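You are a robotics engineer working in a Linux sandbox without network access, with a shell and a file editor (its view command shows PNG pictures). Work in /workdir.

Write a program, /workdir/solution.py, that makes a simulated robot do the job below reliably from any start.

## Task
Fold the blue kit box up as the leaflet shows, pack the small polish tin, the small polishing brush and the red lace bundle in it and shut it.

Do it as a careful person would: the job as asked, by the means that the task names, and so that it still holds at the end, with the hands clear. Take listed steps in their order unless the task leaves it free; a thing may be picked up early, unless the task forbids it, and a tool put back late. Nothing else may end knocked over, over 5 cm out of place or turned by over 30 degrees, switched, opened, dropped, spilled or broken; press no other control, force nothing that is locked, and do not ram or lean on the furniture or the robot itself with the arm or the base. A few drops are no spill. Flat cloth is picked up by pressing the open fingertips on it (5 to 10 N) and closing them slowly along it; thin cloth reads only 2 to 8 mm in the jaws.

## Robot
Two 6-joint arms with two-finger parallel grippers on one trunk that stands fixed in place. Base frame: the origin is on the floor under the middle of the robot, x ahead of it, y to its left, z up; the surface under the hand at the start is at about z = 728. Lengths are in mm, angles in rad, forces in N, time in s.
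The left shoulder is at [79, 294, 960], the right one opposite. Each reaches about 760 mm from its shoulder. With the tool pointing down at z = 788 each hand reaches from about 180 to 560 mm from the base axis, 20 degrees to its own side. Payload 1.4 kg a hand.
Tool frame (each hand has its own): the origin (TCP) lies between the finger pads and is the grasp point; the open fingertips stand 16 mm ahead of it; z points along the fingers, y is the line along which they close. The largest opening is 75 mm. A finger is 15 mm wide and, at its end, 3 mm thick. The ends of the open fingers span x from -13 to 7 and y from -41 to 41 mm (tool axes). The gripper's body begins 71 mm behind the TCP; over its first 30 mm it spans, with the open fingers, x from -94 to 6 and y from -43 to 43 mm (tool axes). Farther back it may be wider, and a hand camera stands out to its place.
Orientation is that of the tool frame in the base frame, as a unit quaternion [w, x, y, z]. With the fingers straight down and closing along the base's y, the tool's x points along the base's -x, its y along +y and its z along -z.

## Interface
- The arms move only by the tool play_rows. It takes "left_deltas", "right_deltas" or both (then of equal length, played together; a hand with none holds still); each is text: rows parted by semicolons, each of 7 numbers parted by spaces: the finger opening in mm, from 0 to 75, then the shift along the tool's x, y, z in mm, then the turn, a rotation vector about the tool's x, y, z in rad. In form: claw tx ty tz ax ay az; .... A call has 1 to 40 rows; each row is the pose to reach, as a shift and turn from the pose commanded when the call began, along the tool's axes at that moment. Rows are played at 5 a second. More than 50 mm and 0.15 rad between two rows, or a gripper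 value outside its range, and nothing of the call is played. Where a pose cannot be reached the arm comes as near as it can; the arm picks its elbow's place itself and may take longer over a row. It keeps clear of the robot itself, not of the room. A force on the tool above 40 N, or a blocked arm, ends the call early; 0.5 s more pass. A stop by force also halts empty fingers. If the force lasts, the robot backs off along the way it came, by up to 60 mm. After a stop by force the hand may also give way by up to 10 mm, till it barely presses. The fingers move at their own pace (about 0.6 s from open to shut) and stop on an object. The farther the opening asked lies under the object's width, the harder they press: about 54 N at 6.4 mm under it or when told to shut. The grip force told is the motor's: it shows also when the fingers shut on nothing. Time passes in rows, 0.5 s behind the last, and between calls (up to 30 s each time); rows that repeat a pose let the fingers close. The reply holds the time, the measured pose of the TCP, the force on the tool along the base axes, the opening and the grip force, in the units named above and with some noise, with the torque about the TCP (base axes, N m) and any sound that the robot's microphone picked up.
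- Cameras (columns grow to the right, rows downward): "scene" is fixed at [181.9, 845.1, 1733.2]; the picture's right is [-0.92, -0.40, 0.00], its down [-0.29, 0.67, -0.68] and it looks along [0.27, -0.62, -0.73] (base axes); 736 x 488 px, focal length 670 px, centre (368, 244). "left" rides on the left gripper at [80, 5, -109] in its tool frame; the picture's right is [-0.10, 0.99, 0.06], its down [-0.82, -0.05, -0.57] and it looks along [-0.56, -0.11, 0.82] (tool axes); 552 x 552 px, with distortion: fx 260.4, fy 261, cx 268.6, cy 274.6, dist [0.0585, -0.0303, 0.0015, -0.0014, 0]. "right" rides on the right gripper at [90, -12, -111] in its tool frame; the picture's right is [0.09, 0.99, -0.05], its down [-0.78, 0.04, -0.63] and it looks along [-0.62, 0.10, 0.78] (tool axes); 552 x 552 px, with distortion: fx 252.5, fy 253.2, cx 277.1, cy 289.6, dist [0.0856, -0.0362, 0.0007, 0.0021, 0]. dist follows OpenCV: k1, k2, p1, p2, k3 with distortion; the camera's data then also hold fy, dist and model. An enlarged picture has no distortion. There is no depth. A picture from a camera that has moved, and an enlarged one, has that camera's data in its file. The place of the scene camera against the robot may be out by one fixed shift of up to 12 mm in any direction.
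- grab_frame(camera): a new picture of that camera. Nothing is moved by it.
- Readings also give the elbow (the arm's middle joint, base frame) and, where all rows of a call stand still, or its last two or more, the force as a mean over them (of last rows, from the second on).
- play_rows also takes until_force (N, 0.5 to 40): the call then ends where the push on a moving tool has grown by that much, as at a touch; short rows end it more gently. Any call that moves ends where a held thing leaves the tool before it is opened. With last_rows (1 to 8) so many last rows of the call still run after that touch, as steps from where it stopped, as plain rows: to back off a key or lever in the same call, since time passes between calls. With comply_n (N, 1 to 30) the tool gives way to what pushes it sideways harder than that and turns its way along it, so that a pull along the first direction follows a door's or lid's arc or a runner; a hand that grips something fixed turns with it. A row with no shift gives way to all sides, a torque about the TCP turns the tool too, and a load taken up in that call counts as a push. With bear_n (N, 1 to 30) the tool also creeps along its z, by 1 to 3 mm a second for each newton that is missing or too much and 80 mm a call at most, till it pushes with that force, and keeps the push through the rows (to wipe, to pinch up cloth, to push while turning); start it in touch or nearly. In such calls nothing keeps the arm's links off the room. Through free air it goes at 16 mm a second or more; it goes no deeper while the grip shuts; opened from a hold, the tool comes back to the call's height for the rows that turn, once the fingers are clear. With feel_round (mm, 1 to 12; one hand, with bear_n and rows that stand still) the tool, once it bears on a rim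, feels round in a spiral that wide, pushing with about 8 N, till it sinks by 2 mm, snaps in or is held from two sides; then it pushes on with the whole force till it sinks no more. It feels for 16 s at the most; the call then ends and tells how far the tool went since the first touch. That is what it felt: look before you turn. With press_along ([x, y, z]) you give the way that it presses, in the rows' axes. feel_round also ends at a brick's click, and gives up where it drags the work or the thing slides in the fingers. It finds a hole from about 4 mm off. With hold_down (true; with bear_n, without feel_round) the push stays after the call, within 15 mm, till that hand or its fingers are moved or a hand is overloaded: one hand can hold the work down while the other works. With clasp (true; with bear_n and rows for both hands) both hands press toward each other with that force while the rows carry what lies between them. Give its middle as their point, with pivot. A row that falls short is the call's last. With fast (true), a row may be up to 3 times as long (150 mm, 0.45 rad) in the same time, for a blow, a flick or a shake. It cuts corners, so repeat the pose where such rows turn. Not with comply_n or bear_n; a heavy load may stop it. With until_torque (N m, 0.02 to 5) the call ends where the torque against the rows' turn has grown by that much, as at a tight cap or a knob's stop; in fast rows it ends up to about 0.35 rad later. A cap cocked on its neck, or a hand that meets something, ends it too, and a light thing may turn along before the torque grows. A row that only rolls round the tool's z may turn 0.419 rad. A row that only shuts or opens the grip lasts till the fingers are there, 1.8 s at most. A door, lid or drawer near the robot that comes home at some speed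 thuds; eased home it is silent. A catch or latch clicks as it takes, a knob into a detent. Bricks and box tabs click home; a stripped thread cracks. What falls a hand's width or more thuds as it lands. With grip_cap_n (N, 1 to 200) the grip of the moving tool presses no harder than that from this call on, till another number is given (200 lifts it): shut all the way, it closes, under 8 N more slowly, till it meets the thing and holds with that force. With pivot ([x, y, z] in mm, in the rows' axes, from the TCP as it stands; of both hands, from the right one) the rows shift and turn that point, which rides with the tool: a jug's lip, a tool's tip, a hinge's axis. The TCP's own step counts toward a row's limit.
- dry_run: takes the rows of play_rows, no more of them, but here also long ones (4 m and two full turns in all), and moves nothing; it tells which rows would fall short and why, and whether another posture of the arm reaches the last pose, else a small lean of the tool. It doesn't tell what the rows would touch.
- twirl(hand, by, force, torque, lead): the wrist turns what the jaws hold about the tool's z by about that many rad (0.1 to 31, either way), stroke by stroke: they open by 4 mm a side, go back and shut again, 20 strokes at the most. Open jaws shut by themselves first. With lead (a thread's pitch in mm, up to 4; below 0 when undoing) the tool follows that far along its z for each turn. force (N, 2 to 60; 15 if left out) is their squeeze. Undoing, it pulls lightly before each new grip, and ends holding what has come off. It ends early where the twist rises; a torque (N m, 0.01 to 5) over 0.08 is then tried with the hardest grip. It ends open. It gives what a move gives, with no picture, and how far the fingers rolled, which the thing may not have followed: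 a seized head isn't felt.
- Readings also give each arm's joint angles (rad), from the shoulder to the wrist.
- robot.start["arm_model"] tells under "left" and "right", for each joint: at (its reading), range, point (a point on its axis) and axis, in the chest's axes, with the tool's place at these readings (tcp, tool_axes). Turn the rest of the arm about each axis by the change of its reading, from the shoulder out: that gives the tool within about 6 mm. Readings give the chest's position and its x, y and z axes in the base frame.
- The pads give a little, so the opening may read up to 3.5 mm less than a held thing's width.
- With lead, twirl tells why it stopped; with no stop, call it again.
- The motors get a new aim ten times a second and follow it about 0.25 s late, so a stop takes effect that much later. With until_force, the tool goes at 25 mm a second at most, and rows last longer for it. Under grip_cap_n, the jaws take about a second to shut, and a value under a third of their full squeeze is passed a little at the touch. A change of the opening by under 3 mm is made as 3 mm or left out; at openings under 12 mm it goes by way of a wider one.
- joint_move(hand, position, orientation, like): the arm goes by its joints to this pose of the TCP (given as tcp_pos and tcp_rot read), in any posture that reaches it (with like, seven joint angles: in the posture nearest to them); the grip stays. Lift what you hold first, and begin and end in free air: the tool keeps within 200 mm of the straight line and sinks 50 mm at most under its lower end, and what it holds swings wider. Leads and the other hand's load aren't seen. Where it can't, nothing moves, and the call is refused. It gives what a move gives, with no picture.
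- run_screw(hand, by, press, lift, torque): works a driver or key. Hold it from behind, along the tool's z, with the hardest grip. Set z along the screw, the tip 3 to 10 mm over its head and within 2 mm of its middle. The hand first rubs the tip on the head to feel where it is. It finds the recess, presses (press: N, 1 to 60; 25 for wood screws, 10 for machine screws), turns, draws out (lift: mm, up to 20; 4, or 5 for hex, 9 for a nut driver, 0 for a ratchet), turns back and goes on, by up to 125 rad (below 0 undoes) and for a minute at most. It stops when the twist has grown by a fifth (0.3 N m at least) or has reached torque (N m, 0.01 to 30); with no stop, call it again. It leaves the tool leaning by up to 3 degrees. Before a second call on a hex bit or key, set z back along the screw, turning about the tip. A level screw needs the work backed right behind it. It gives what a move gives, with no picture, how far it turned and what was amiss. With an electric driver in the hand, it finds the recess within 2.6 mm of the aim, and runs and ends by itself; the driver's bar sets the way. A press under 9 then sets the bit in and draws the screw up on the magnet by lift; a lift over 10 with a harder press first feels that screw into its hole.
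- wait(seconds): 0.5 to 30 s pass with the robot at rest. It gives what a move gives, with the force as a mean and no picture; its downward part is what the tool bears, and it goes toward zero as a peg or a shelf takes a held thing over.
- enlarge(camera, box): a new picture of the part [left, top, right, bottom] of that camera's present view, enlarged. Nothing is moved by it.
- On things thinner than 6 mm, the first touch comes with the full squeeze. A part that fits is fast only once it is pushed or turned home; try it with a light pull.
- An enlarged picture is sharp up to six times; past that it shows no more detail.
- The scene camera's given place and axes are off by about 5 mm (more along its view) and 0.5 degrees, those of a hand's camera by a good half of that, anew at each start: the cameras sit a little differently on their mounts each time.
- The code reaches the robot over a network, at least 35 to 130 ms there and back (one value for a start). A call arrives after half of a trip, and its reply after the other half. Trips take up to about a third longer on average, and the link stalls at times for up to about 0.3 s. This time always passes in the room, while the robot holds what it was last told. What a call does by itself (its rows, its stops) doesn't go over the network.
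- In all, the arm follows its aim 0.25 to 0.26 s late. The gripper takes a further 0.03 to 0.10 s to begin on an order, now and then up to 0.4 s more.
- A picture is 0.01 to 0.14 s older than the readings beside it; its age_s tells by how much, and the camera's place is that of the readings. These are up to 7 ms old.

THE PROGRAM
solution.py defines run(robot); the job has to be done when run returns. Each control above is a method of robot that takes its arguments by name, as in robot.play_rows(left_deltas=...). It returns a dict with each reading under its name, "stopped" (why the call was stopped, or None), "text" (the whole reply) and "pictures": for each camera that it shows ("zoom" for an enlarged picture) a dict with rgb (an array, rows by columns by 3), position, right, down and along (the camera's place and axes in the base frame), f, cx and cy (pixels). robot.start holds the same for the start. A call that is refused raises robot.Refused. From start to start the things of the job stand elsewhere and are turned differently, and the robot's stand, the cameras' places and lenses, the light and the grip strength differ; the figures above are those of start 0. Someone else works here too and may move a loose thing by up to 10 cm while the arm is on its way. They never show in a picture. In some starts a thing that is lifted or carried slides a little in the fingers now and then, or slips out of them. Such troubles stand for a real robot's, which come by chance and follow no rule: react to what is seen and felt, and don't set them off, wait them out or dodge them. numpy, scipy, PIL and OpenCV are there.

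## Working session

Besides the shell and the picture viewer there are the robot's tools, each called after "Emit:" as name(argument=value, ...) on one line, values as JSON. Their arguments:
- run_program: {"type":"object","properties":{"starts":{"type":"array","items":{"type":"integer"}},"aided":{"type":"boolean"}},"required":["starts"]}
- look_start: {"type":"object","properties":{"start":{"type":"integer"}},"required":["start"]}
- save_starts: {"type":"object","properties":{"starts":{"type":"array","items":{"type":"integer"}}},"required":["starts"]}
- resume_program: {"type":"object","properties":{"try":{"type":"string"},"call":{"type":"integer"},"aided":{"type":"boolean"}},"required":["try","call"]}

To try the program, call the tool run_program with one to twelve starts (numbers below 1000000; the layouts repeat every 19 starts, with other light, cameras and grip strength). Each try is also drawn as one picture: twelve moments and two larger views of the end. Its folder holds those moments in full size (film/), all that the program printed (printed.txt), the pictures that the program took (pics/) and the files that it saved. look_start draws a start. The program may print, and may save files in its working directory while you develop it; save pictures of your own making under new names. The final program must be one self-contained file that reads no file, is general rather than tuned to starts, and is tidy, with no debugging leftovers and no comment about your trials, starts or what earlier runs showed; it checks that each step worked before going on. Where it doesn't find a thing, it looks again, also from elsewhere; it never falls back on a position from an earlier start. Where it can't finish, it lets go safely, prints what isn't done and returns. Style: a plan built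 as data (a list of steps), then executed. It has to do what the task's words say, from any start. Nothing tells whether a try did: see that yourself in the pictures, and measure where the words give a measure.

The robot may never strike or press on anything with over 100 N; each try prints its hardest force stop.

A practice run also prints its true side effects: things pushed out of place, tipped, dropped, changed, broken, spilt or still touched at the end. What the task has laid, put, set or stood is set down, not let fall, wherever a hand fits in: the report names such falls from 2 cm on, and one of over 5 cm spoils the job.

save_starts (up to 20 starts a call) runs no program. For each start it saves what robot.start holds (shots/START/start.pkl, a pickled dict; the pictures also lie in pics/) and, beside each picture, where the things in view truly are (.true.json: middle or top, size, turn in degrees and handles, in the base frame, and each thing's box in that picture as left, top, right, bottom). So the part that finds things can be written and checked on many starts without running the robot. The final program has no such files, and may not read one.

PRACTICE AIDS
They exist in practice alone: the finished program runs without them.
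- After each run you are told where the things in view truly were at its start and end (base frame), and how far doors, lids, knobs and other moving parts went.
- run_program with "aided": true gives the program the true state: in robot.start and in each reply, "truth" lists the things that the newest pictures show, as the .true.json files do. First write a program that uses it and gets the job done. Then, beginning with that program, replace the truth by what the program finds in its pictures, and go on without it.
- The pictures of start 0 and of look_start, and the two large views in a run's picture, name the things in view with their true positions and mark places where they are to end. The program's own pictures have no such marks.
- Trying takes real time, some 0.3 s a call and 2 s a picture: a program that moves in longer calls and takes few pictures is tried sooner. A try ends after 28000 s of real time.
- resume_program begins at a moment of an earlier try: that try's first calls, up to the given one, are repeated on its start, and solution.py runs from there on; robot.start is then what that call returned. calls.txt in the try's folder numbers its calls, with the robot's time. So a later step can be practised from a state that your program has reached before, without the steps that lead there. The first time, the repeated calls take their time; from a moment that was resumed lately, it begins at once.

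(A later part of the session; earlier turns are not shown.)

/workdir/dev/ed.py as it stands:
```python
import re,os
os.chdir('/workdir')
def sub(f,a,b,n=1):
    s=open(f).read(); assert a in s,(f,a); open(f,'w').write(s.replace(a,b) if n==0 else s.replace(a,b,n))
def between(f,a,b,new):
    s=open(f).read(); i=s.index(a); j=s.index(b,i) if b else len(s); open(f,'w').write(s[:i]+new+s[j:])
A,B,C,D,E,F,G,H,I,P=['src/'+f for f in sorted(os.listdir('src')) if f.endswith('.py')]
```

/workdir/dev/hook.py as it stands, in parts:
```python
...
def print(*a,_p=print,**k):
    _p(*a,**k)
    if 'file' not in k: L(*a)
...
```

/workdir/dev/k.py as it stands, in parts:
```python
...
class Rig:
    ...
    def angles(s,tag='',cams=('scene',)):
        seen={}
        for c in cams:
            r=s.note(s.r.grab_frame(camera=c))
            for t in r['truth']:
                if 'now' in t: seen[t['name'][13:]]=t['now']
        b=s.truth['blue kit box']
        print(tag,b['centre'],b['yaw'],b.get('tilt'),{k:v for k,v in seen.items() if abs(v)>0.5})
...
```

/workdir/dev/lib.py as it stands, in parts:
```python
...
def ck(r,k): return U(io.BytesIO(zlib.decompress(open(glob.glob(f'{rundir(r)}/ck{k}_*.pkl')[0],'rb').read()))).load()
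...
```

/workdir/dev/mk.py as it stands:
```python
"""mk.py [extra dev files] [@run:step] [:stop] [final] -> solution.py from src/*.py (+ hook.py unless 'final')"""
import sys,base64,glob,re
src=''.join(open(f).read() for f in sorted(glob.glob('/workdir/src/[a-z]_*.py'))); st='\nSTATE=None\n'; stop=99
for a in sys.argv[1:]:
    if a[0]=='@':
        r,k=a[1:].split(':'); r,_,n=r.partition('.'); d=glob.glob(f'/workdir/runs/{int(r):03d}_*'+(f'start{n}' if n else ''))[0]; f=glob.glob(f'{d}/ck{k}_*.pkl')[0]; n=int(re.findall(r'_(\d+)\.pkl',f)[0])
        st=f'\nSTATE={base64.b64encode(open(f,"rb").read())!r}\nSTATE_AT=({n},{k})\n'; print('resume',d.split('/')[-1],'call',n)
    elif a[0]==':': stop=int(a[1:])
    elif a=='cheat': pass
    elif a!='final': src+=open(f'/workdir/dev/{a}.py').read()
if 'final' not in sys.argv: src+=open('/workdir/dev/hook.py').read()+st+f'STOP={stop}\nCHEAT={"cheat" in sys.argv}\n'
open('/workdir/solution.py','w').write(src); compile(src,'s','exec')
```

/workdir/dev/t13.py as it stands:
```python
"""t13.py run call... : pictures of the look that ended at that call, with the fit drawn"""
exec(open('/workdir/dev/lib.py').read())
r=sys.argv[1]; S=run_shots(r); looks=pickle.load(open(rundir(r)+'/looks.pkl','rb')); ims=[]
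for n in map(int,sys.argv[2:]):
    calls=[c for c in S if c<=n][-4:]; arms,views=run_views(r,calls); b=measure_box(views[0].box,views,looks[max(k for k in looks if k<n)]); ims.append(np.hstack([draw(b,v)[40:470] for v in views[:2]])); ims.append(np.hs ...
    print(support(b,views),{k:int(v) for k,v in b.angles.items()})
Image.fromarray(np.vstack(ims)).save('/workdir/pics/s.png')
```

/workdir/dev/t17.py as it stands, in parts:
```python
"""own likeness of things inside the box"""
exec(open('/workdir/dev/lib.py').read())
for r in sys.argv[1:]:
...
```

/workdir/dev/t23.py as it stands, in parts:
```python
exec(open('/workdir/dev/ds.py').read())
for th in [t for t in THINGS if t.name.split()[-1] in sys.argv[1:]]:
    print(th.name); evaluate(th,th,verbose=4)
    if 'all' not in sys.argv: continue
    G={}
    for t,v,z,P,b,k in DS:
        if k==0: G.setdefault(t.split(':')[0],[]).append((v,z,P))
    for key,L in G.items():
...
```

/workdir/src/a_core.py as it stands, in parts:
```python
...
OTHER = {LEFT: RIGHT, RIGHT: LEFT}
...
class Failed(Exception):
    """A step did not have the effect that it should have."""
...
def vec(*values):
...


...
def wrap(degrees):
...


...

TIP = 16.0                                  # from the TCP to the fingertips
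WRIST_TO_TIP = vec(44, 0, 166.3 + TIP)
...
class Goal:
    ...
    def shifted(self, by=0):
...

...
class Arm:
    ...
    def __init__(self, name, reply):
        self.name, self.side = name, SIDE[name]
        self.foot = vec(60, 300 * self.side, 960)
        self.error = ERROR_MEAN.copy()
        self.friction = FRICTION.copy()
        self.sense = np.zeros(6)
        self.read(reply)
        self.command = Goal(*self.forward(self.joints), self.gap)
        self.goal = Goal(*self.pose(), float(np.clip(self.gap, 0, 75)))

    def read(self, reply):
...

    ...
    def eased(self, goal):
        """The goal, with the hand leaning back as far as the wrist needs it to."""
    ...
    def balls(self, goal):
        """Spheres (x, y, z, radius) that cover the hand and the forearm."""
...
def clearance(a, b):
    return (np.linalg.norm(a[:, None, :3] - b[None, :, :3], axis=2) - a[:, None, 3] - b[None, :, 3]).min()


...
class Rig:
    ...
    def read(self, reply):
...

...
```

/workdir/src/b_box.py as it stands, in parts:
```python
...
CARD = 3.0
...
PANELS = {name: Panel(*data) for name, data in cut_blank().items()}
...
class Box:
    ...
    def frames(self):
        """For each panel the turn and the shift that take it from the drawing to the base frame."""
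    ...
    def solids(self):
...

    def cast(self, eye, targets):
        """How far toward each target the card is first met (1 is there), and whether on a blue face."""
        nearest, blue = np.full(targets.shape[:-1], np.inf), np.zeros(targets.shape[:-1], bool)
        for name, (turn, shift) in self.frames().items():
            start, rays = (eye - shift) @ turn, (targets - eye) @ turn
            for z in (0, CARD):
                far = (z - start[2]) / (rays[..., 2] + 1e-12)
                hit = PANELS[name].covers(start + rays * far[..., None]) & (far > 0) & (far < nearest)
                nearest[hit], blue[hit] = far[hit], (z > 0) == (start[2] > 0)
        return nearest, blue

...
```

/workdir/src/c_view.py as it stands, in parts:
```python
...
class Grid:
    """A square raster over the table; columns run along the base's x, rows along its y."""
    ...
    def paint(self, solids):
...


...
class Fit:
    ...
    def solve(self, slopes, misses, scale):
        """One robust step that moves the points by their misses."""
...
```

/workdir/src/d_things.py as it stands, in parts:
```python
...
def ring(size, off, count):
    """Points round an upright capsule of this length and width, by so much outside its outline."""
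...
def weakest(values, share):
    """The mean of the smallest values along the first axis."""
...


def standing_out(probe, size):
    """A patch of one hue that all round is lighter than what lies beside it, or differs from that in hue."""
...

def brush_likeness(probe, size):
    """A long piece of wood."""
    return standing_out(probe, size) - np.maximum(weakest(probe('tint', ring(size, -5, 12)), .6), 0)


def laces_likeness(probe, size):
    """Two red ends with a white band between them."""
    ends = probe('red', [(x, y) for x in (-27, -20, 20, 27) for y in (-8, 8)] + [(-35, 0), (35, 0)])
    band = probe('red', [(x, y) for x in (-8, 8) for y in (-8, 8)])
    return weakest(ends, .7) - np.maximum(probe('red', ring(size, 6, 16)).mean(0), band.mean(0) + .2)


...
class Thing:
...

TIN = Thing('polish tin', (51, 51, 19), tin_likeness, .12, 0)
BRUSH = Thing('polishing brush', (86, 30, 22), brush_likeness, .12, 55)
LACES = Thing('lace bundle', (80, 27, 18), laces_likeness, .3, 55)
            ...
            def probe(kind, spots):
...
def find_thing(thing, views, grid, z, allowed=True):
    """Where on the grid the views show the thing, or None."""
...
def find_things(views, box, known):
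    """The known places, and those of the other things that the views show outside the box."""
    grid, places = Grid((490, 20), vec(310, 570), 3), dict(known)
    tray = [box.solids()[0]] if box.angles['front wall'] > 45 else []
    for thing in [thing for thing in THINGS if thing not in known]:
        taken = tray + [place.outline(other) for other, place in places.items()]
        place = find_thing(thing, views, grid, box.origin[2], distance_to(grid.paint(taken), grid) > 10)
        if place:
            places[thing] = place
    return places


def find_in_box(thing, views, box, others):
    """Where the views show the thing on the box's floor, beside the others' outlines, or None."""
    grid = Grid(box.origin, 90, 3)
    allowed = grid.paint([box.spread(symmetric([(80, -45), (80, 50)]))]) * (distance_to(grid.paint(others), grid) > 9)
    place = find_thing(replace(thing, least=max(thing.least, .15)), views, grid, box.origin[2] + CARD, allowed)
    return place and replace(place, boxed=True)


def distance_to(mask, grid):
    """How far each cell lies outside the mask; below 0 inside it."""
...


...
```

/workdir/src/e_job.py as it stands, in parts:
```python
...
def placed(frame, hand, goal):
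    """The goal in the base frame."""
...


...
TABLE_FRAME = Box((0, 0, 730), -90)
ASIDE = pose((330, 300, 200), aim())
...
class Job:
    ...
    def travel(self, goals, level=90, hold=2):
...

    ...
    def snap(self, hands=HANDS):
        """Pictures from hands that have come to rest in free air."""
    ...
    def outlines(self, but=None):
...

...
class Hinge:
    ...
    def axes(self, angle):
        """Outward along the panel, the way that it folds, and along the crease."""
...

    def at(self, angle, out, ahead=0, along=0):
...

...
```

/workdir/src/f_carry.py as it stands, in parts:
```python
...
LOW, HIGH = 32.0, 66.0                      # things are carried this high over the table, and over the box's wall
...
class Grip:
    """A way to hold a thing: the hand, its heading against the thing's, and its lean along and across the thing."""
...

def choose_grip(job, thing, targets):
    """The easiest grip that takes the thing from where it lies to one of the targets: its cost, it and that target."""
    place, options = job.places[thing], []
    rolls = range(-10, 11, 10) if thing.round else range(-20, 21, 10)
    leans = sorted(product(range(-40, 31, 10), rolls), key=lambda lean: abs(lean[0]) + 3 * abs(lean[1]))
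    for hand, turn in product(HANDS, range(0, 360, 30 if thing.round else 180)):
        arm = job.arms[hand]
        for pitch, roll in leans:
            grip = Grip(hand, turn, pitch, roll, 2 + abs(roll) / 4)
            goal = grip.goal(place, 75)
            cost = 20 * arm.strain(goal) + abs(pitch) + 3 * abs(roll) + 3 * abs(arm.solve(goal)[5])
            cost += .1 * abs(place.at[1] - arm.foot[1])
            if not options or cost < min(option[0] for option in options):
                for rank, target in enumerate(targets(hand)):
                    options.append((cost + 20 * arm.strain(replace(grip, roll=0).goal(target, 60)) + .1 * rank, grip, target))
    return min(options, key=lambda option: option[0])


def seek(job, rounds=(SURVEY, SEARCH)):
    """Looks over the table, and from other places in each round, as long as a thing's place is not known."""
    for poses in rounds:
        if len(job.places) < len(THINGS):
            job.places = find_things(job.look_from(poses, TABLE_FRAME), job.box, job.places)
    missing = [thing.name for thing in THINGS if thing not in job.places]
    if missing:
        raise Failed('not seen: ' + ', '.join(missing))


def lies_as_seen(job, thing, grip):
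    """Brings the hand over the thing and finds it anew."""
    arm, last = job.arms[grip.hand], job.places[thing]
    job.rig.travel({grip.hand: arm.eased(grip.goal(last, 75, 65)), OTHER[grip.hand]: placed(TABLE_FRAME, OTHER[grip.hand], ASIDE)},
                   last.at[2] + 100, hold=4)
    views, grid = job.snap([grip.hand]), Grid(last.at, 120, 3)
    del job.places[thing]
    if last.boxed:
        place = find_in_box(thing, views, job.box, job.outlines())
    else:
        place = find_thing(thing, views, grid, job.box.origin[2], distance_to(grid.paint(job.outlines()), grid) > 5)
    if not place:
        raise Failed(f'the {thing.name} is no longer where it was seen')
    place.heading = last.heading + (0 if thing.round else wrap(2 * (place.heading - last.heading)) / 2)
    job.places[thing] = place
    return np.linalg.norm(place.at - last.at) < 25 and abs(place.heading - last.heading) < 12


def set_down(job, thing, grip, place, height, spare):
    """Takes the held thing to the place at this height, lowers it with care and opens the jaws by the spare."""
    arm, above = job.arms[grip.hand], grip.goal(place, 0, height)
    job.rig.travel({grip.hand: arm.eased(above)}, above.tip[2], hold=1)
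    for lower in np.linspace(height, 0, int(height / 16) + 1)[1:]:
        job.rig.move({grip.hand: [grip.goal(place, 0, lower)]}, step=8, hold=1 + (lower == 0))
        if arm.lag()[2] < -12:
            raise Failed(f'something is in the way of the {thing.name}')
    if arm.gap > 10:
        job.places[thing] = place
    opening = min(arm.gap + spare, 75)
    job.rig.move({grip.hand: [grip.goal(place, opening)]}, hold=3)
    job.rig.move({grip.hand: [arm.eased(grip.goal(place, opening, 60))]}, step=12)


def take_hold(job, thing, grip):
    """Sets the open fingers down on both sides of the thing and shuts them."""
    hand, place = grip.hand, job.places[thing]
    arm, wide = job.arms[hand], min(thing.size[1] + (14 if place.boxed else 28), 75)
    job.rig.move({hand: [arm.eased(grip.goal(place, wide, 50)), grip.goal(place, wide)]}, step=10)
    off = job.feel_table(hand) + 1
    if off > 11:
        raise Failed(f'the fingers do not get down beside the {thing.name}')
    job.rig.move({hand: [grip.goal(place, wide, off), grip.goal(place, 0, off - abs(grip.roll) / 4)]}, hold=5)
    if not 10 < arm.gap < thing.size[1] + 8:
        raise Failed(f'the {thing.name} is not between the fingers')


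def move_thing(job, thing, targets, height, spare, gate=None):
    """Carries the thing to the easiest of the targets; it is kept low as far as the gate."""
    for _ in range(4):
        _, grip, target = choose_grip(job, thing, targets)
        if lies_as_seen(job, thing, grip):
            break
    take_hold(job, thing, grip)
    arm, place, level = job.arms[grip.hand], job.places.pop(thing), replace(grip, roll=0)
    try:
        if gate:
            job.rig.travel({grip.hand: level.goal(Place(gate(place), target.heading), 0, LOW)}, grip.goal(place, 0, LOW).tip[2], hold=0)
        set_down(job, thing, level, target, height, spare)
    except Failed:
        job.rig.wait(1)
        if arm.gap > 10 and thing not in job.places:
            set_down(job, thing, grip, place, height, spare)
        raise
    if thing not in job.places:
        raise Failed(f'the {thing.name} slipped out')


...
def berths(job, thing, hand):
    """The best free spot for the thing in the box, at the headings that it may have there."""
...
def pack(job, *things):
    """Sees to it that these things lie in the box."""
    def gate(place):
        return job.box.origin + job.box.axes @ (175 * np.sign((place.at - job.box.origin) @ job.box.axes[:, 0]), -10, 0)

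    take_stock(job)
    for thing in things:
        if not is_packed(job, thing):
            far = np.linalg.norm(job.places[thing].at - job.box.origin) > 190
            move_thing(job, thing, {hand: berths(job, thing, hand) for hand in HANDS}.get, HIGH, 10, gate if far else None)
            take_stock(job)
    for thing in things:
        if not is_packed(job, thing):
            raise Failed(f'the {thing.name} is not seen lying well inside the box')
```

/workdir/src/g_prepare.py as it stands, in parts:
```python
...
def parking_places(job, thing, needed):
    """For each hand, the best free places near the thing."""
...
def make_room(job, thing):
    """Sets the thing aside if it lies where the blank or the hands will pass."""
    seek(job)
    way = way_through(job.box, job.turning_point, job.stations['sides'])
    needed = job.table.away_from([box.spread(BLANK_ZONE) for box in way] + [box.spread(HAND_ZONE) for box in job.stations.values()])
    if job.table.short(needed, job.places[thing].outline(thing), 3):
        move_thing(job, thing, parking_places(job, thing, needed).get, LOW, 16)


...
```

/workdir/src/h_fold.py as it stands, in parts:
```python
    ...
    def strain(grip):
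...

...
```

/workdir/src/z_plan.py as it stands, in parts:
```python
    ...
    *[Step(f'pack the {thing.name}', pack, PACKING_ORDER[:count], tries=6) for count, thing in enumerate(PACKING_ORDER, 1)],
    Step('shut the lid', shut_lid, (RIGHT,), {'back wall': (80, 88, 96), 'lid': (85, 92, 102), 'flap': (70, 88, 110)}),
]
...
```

```bash
cd /workdir/dev; python3 - <<'EOF'
exec(open('/workdir/dev/ed.py').read())
between(D,"def brush_likeness","def laces_likeness",'''def brush_likeness(probe, size):
    """A wooden back, seen whole or, if the brush has toppled, as a strip beside the dark bristles."""
    whole, strip = (standing_out(probe, part) - np.maximum(weakest(probe('tint', ring(part, -5, 12)), .6), 0)
                    for part in (size, (size[0], 14)))
    one, middle, other = (probe('light', [(x, y) for x in range(-30, 31, 12)]) for y in (-11, 0, 11))
    return np.maximum(whole, np.minimum(strip, np.maximum(weakest(middle - one, .5), weakest(middle - other, .5)) - .3))


''')
sub(D,"tin_likeness, .12, 0","tin_likeness, .15, 0")
sub(D,"""    tray = [box.solids()[0]] if box.angles['front wall'] > 45 else []
""","""    tray = [box.solids()[0]] if box.angles['front wall'] > 45 else []
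    in_reach = np.linalg.norm(np.abs(grid.xy) - LEFT_FOOT[:2], axis=-1) < 650
""")
sub(D,"box.origin[2], distance_to(grid.paint(taken), grid) > 10)","box.origin[2], in_reach & (distance_to(grid.paint(taken), grid) > 10))")
sub(D,"replace(thing, least=max(thing.least, .15))","replace(thing, least=thing.least + .04)")
sub(A,"self.foot = vec(60, 300 * self.side, 960)","self.foot = LEFT_FOOT * (1, self.side, 1)")
sub(A,"TIP = 16.0 ","LEFT_FOOT = vec(60, 300, 960)\nTIP = 16.0 ")
sub(B,"""    def cast(self""","""    def raised_card(self):
        \"\"\"Spheres (x, y, z, radius) all over the panels that stand off the table.\"\"\"
        rims = [PANELS[name].rim[::5] @ turn.T + shift for name, (turn, shift) in self.frames().items()]
        points = np.concatenate([share * rim + (1 - share) * rim.mean(0) for rim in rims for share in (1, .7, .35)])
        return np.c_[points, np.full(len(points), CARD / 2)][points[:, 2] > self.origin[2] + 10]

    def cast(self""")
between(F,"def choose_grip","def seek",'''def choose_grip(job, thing, targets):
    """The easiest grip that takes the thing from where it lies to one of each hand's targets, and that target."""
    def trouble(goal):
        return 20 * arm.strain(goal) + 5 * max(4 - clearance(arm.balls(goal), card), 0)

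    place, card, wide, best = job.places[thing], job.box.raised_card(), thing.size[1] + 12, (np.inf, None, None)
    rolls = range(-10, 11, 10) if thing.round else range(-20, 21, 10)
    leans = sorted(product(range(-40, 31, 10), rolls), key=lambda lean: abs(lean[0]) + 3 * abs(lean[1]))
    for (pitch, roll), (hand, arm), turn in product(leans, job.arms.items(), range(0, 360, 30 if thing.round else 180)):
        grip = Grip(hand, turn, pitch, roll, 2 + abs(roll) / 4)
        goal = grip.goal(place, wide)
        cost = trouble(goal) + abs(pitch) + 3 * abs(roll) + 3 * abs(arm.solve(goal)[5]) + .1 * abs(place.at[1] - arm.foot[1])
        for rank, target in enumerate(targets[hand] if cost < best[0] else ()):
            option = cost + trouble(replace(grip, roll=0).goal(target, wide)) + .1 * rank, grip, target
            best = min(best, option, key=lambda choice: choice[0])
    return best[1:]


''')
between(F,"def lies_as_seen","def set_down",'''def lies_as_seen(job, thing, grip):
    """Brings the hand over the thing and finds it anew; tells whether the grip still suits."""
    arm, helper, last = job.arms[grip.hand], OTHER[grip.hand], job.places.pop(thing)
    grid = Grid(last.at, 125, 3)
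    for shift in vec((0, 0, 65), (-30, 30, 110), (-30, -30, 110)):
        job.rig.travel({grip.hand: arm.eased(grip.goal(last, 75).shifted(shift)), helper: placed(TABLE_FRAME, helper, ASIDE)},
                       last.at[2] + 100, hold=4)
        views = job.snap([grip.hand])
        if last.boxed:
            place = find_in_box(thing, views, job.box, job.outlines())
        else:
            place = find_thing(thing, views, grid, job.box.origin[2], distance_to(grid.paint(job.outlines()), grid) > 5)
        if place:
            place.heading = last.heading + (0 if thing.round else wrap(2 * (place.heading - last.heading)) / 2)
            job.places[thing] = place
            return (np.linalg.norm(place.at - last.at) < 25 and abs(place.heading - last.heading) < 12
                    and arm.strain(grip.goal(place)) < arm.strain(grip.goal(last)) + 3)
    raise Failed(f'the {thing.name} is no longer where it was seen')


''')
sub(F,"""def take_hold(job, thing, grip):
    \"\"\"Sets the open fingers down on both sides of the thing and shuts them.\"\"\"
    hand, place = grip.hand, job.places[thing]
    arm, wide = job.arms[hand], min(""","""def take_hold(job, thing, grip, place):
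    \"\"\"Sets the open fingers down on both sides of the thing and shuts them.\"\"\"
    hand, arm, wide = grip.hand, job.arms[grip.hand], min(""")
sub(F,"""        _, grip, target = choose_grip(job, thing, targets)
        if lies_as_seen(job, thing, grip):
            break
    take_hold(job, thing, grip)
    arm, place, level = job.arms[grip.hand], job.places.pop(thing), replace(grip, roll=0)
""","""        grip, target = choose_grip(job, thing, targets)
        if lies_as_seen(job, thing, grip):
            break
    else:
        del job.places[thing]
        raise Failed(f'the {thing.name} is seen somewhere else each time')
    arm, place, level = job.arms[grip.hand], job.places.pop(thing), replace(grip, roll=0)
    take_hold(job, thing, grip, place)
""")
sub(F,"for hand in HANDS}.get, HIGH","for hand in HANDS}, HIGH")
sub(G,"parking_places(job, thing, needed).get,","parking_places(job, thing, needed),")
sub(A,"- b[None, :, 3]).min()","- b[None, :, 3]).min(initial=1000)")
EOF
cat > t27.py <<'EOF'
exec(open('/workdir/dev/lib.py').read())
for r in sys.argv[1:]:
    job=ck(r,21); job.places={t:replace(p,boxed=False) for t,p in job.places.items()}
    for th in TIN,BRUSH,LACES:
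        t0=time.time(); grip,target=choose_grip(job,th,{h:berths(job,th,h) for h in HANDS}); arm=job.arms[grip.hand]; g0=grip.goal(job.places[th],th.size[1]+12); g1=replace(grip,roll=0).goal(target,th.size[1]+12); card=job.box.raised_card()
        print(r,th.name[-5:],job.places[th].at[:2],grip.hand[0],grip.pitch,grip.roll,'to',(target.at-job.box.origin)@job.box.axes[:,:2],'head %.0f'%wrap(target.heading+grip.turn),'strain %.1f %.1f'%(arm.strain(g0),arm.strain(g1)),'clear %.0f %.0f'%(clearance(arm.balls(g0),card),clearance(arm.balls(g1),card)),'%.1fs'%(time.time()-t0))
        job.places[th]=target
EOF
python3 t27.py 68.19 68.20 68.22 68.26 68.27 68.35
```

```text
68.19 h tin [579. 345.] l 0 0 to [-0.  4.] head 61 strain 0.0 0.0 clear 124 22 0.8s
68.19 brush [ 354. -264.] r 0 0 to [55.  4.] head 1 strain 0.0 0.0 clear 86 1 0.3s
68.19 undle [418. 280.] l 0 0 to [-55.   4.] head 1 strain 0.0 0.0 clear 82 3 0.2s
68.20 h tin [ 250. -224.] r 0 0 to [-0.  4.] head 149 strain 0.0 0.0 clear 56 10 0.9s
68.20 brush [282. 248.] l 10 0 to [-55.   4.] head -1 strain 0.0 0.0 clear 108 -3 0.2s
68.20 undle [ 326. -351.] r 0 0 to [55.  4.] head -1 strain 0.0 0.0 clear 167 2 0.2s
68.22 h tin [298. 357.] l 0 0 to [-0.  4.] head 1 strain 0.0 0.0 clear 190 24 0.8s
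68.22 brush [ 538. -264.] r 0 0 to [55.  4.] head 1 strain 0.0 0.0 clear 83 1 0.3s
68.22 undle [556. 419.] l -10 0 to [-55.   4.] head 1 strain 0.0 0.0 clear 255 3 0.2s
68.26 h tin [634. 358.] l -30 0 to [0. 4.] head 0 strain 0.0 0.0 clear 198 20 0.9s
68.26 brush [ 402. -344.] r 0 0 to [55.  4.] head 0 strain 0.0 0.0 clear 211 1 0.2s
68.26 undle [336. 300.] l 0 0 to [-55.   4.] head 0 strain 0.0 0.0 clear 115 2 0.2s
68.27 h tin [452. 283.] l 0 0 to [0. 4.] head -1 strain 0.0 0.0 clear 116 24 0.8s
68.27 brush [320. 320.] l 0 0 to [-55.   4.] head -1 strain 0.0 0.0 clear 117 2 0.2s
68.27 undle [ 402. -248.] r 0 0 to [55.  4.] head -1 strain 0.0 0.0 clear 98 2 0.2s
68.35 h tin [234. 424.] l 10 0 to [-0.  4.] head 60 strain 0.0 0.0 clear 258 5 0.9s
68.35 brush [403. 399.] l 0 0 to [-55.   4.] head 0 strain 0.0 0.0 clear 229 1 0.2s
68.35 undle [ 378. -264.] r 0 0 to [55.  4.] head 0 strain 0.0 0.0 clear 141 2 0.2s
```

```bash
cd /workdir/dev; python3 - <<'EOF'
exec(open('/workdir/dev/ed.py').read())
sub(F,"""        return 20 * arm.strain(goal) + 5 * max(4 - clearance(arm.balls(goal), card), 0)
""","""        _, _, elbow, _, _, twist = arm.solve(goal)
        return 20 * arm.strain(goal) + 80 * max(.9 - elbow, 0) + 3 * abs(twist) + 5 * max(4 - clearance(arm.balls(goal), card), 0)
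""")
sub(F,"""        goal = grip.goal(place, wide)
        cost = trouble(goal) + abs(pitch) + 3 * abs(roll) + 3 * abs(arm.solve(goal)[5]) + .1""","""        cost = trouble(grip.goal(place, wide)) + abs(pitch) + 3 * abs(roll) + .1""")
EOF
python3 t27.py 68.19 68.22 68.26 | cut -c1-110; python3 t13.py 68.19 542; python3 -c "
from PIL import Image
a=Image.open('/workdir/pics/s.png'); a.save('/workdir/pics/s1.png')"; python3 t13.py 68.20 604; python3 -c "
from PIL import Image; import numpy as np
a,b=(np.array(Image.open(f'/workdir/pics/{n}.png')) for n in ('s1','s')); Image.fromarray(np.hstack([a,b])).resize((1760,686)).save('/workdir/pics/s.png')"
```

```text
68.19 h tin [579. 345.] l 0 0 to [-0.  4.] head -59 strain 0.0 0.0 clear 140 20 0.9s
68.19 brush [ 354. -264.] r 0 0 to [55.  4.] head 1 strain 0.0 0.0 clear 86 1 0.3s
68.19 undle [418. 280.] l 0 0 to [-55.   4.] head 1 strain 0.0 0.0 clear 82 3 0.2s
68.22 h tin [298. 357.] l 0 0 to [-0.  4.] head -29 strain 0.0 0.0 clear 190 22 0.8s
68.22 brush [ 538. -264.] r 0 0 to [55.  4.] head 1 strain 0.0 0.0 clear 83 1 0.3s
68.22 undle [556. 419.] l -10 0 to [-55.   4.] head 1 strain 0.0 0.0 clear 255 3 0.2s
68.26 h tin [634. 358.] l -30 0 to [0. 4.] head -30 strain 0.0 0.0 clear 198 7 0.9s
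68.26 brush [ 402. -344.] r 0 0 to [55.  4.] head 0 strain 0.0 0.0 clear 211 1 0.2s
68.26 undle [336. 300.] l 0 0 to [-55.   4.] head 0 strain 0.0 0.0 clear 115 2 0.2s
[892. 772.  27.] {'front wall': 83, 'wall top': 94, 'inner wall': 94, 'back wall': 84, 'lid': 107, 'flap': 66, 'right side': 91, 'right front ear': 85, 'right back ear': 92, 'right wing': 103, 'left side': 88, 'left front ear': 85, 'left back ear': 88, 'left wing': 96}
[775. 739.  16.] {'front wall': 86, 'wall top': 89, 'inner wall': 95, 'back wall': 84, 'lid': 110, 'flap': 65, 'right side': 90, 'right front ear': 87, 'right back ear': 90, 'right wing': 95, 'left side': 89, 'left front ear': 86, 'left back ear': 90, 'left wing': 96}
```

View /workdir/pics/s.png

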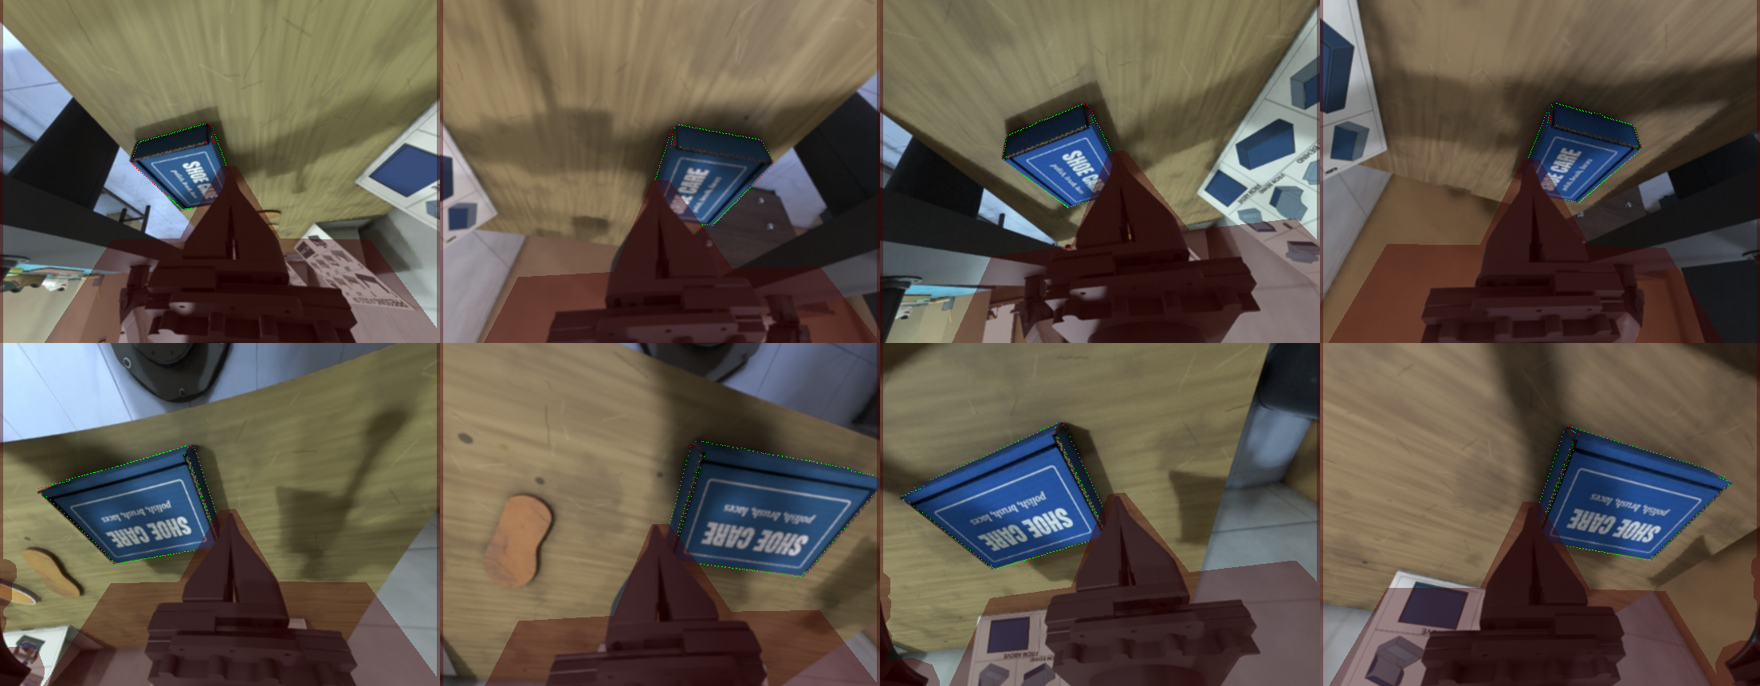

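```bash
cd /workdir; python3 - <<'EOF'
exec(open('/workdir/dev/ed.py').read())
sub(P,"{'back wall': (80, 88, 96), 'lid': (85, 92, 102), 'flap': (70, 88, 110)}","{'back wall': (78, 87, 98), 'lid': (85, 94, 130), 'flap': (45, 86, 130)}")
EOF
python3 dev/mk.py
```

```text
(no output)
```

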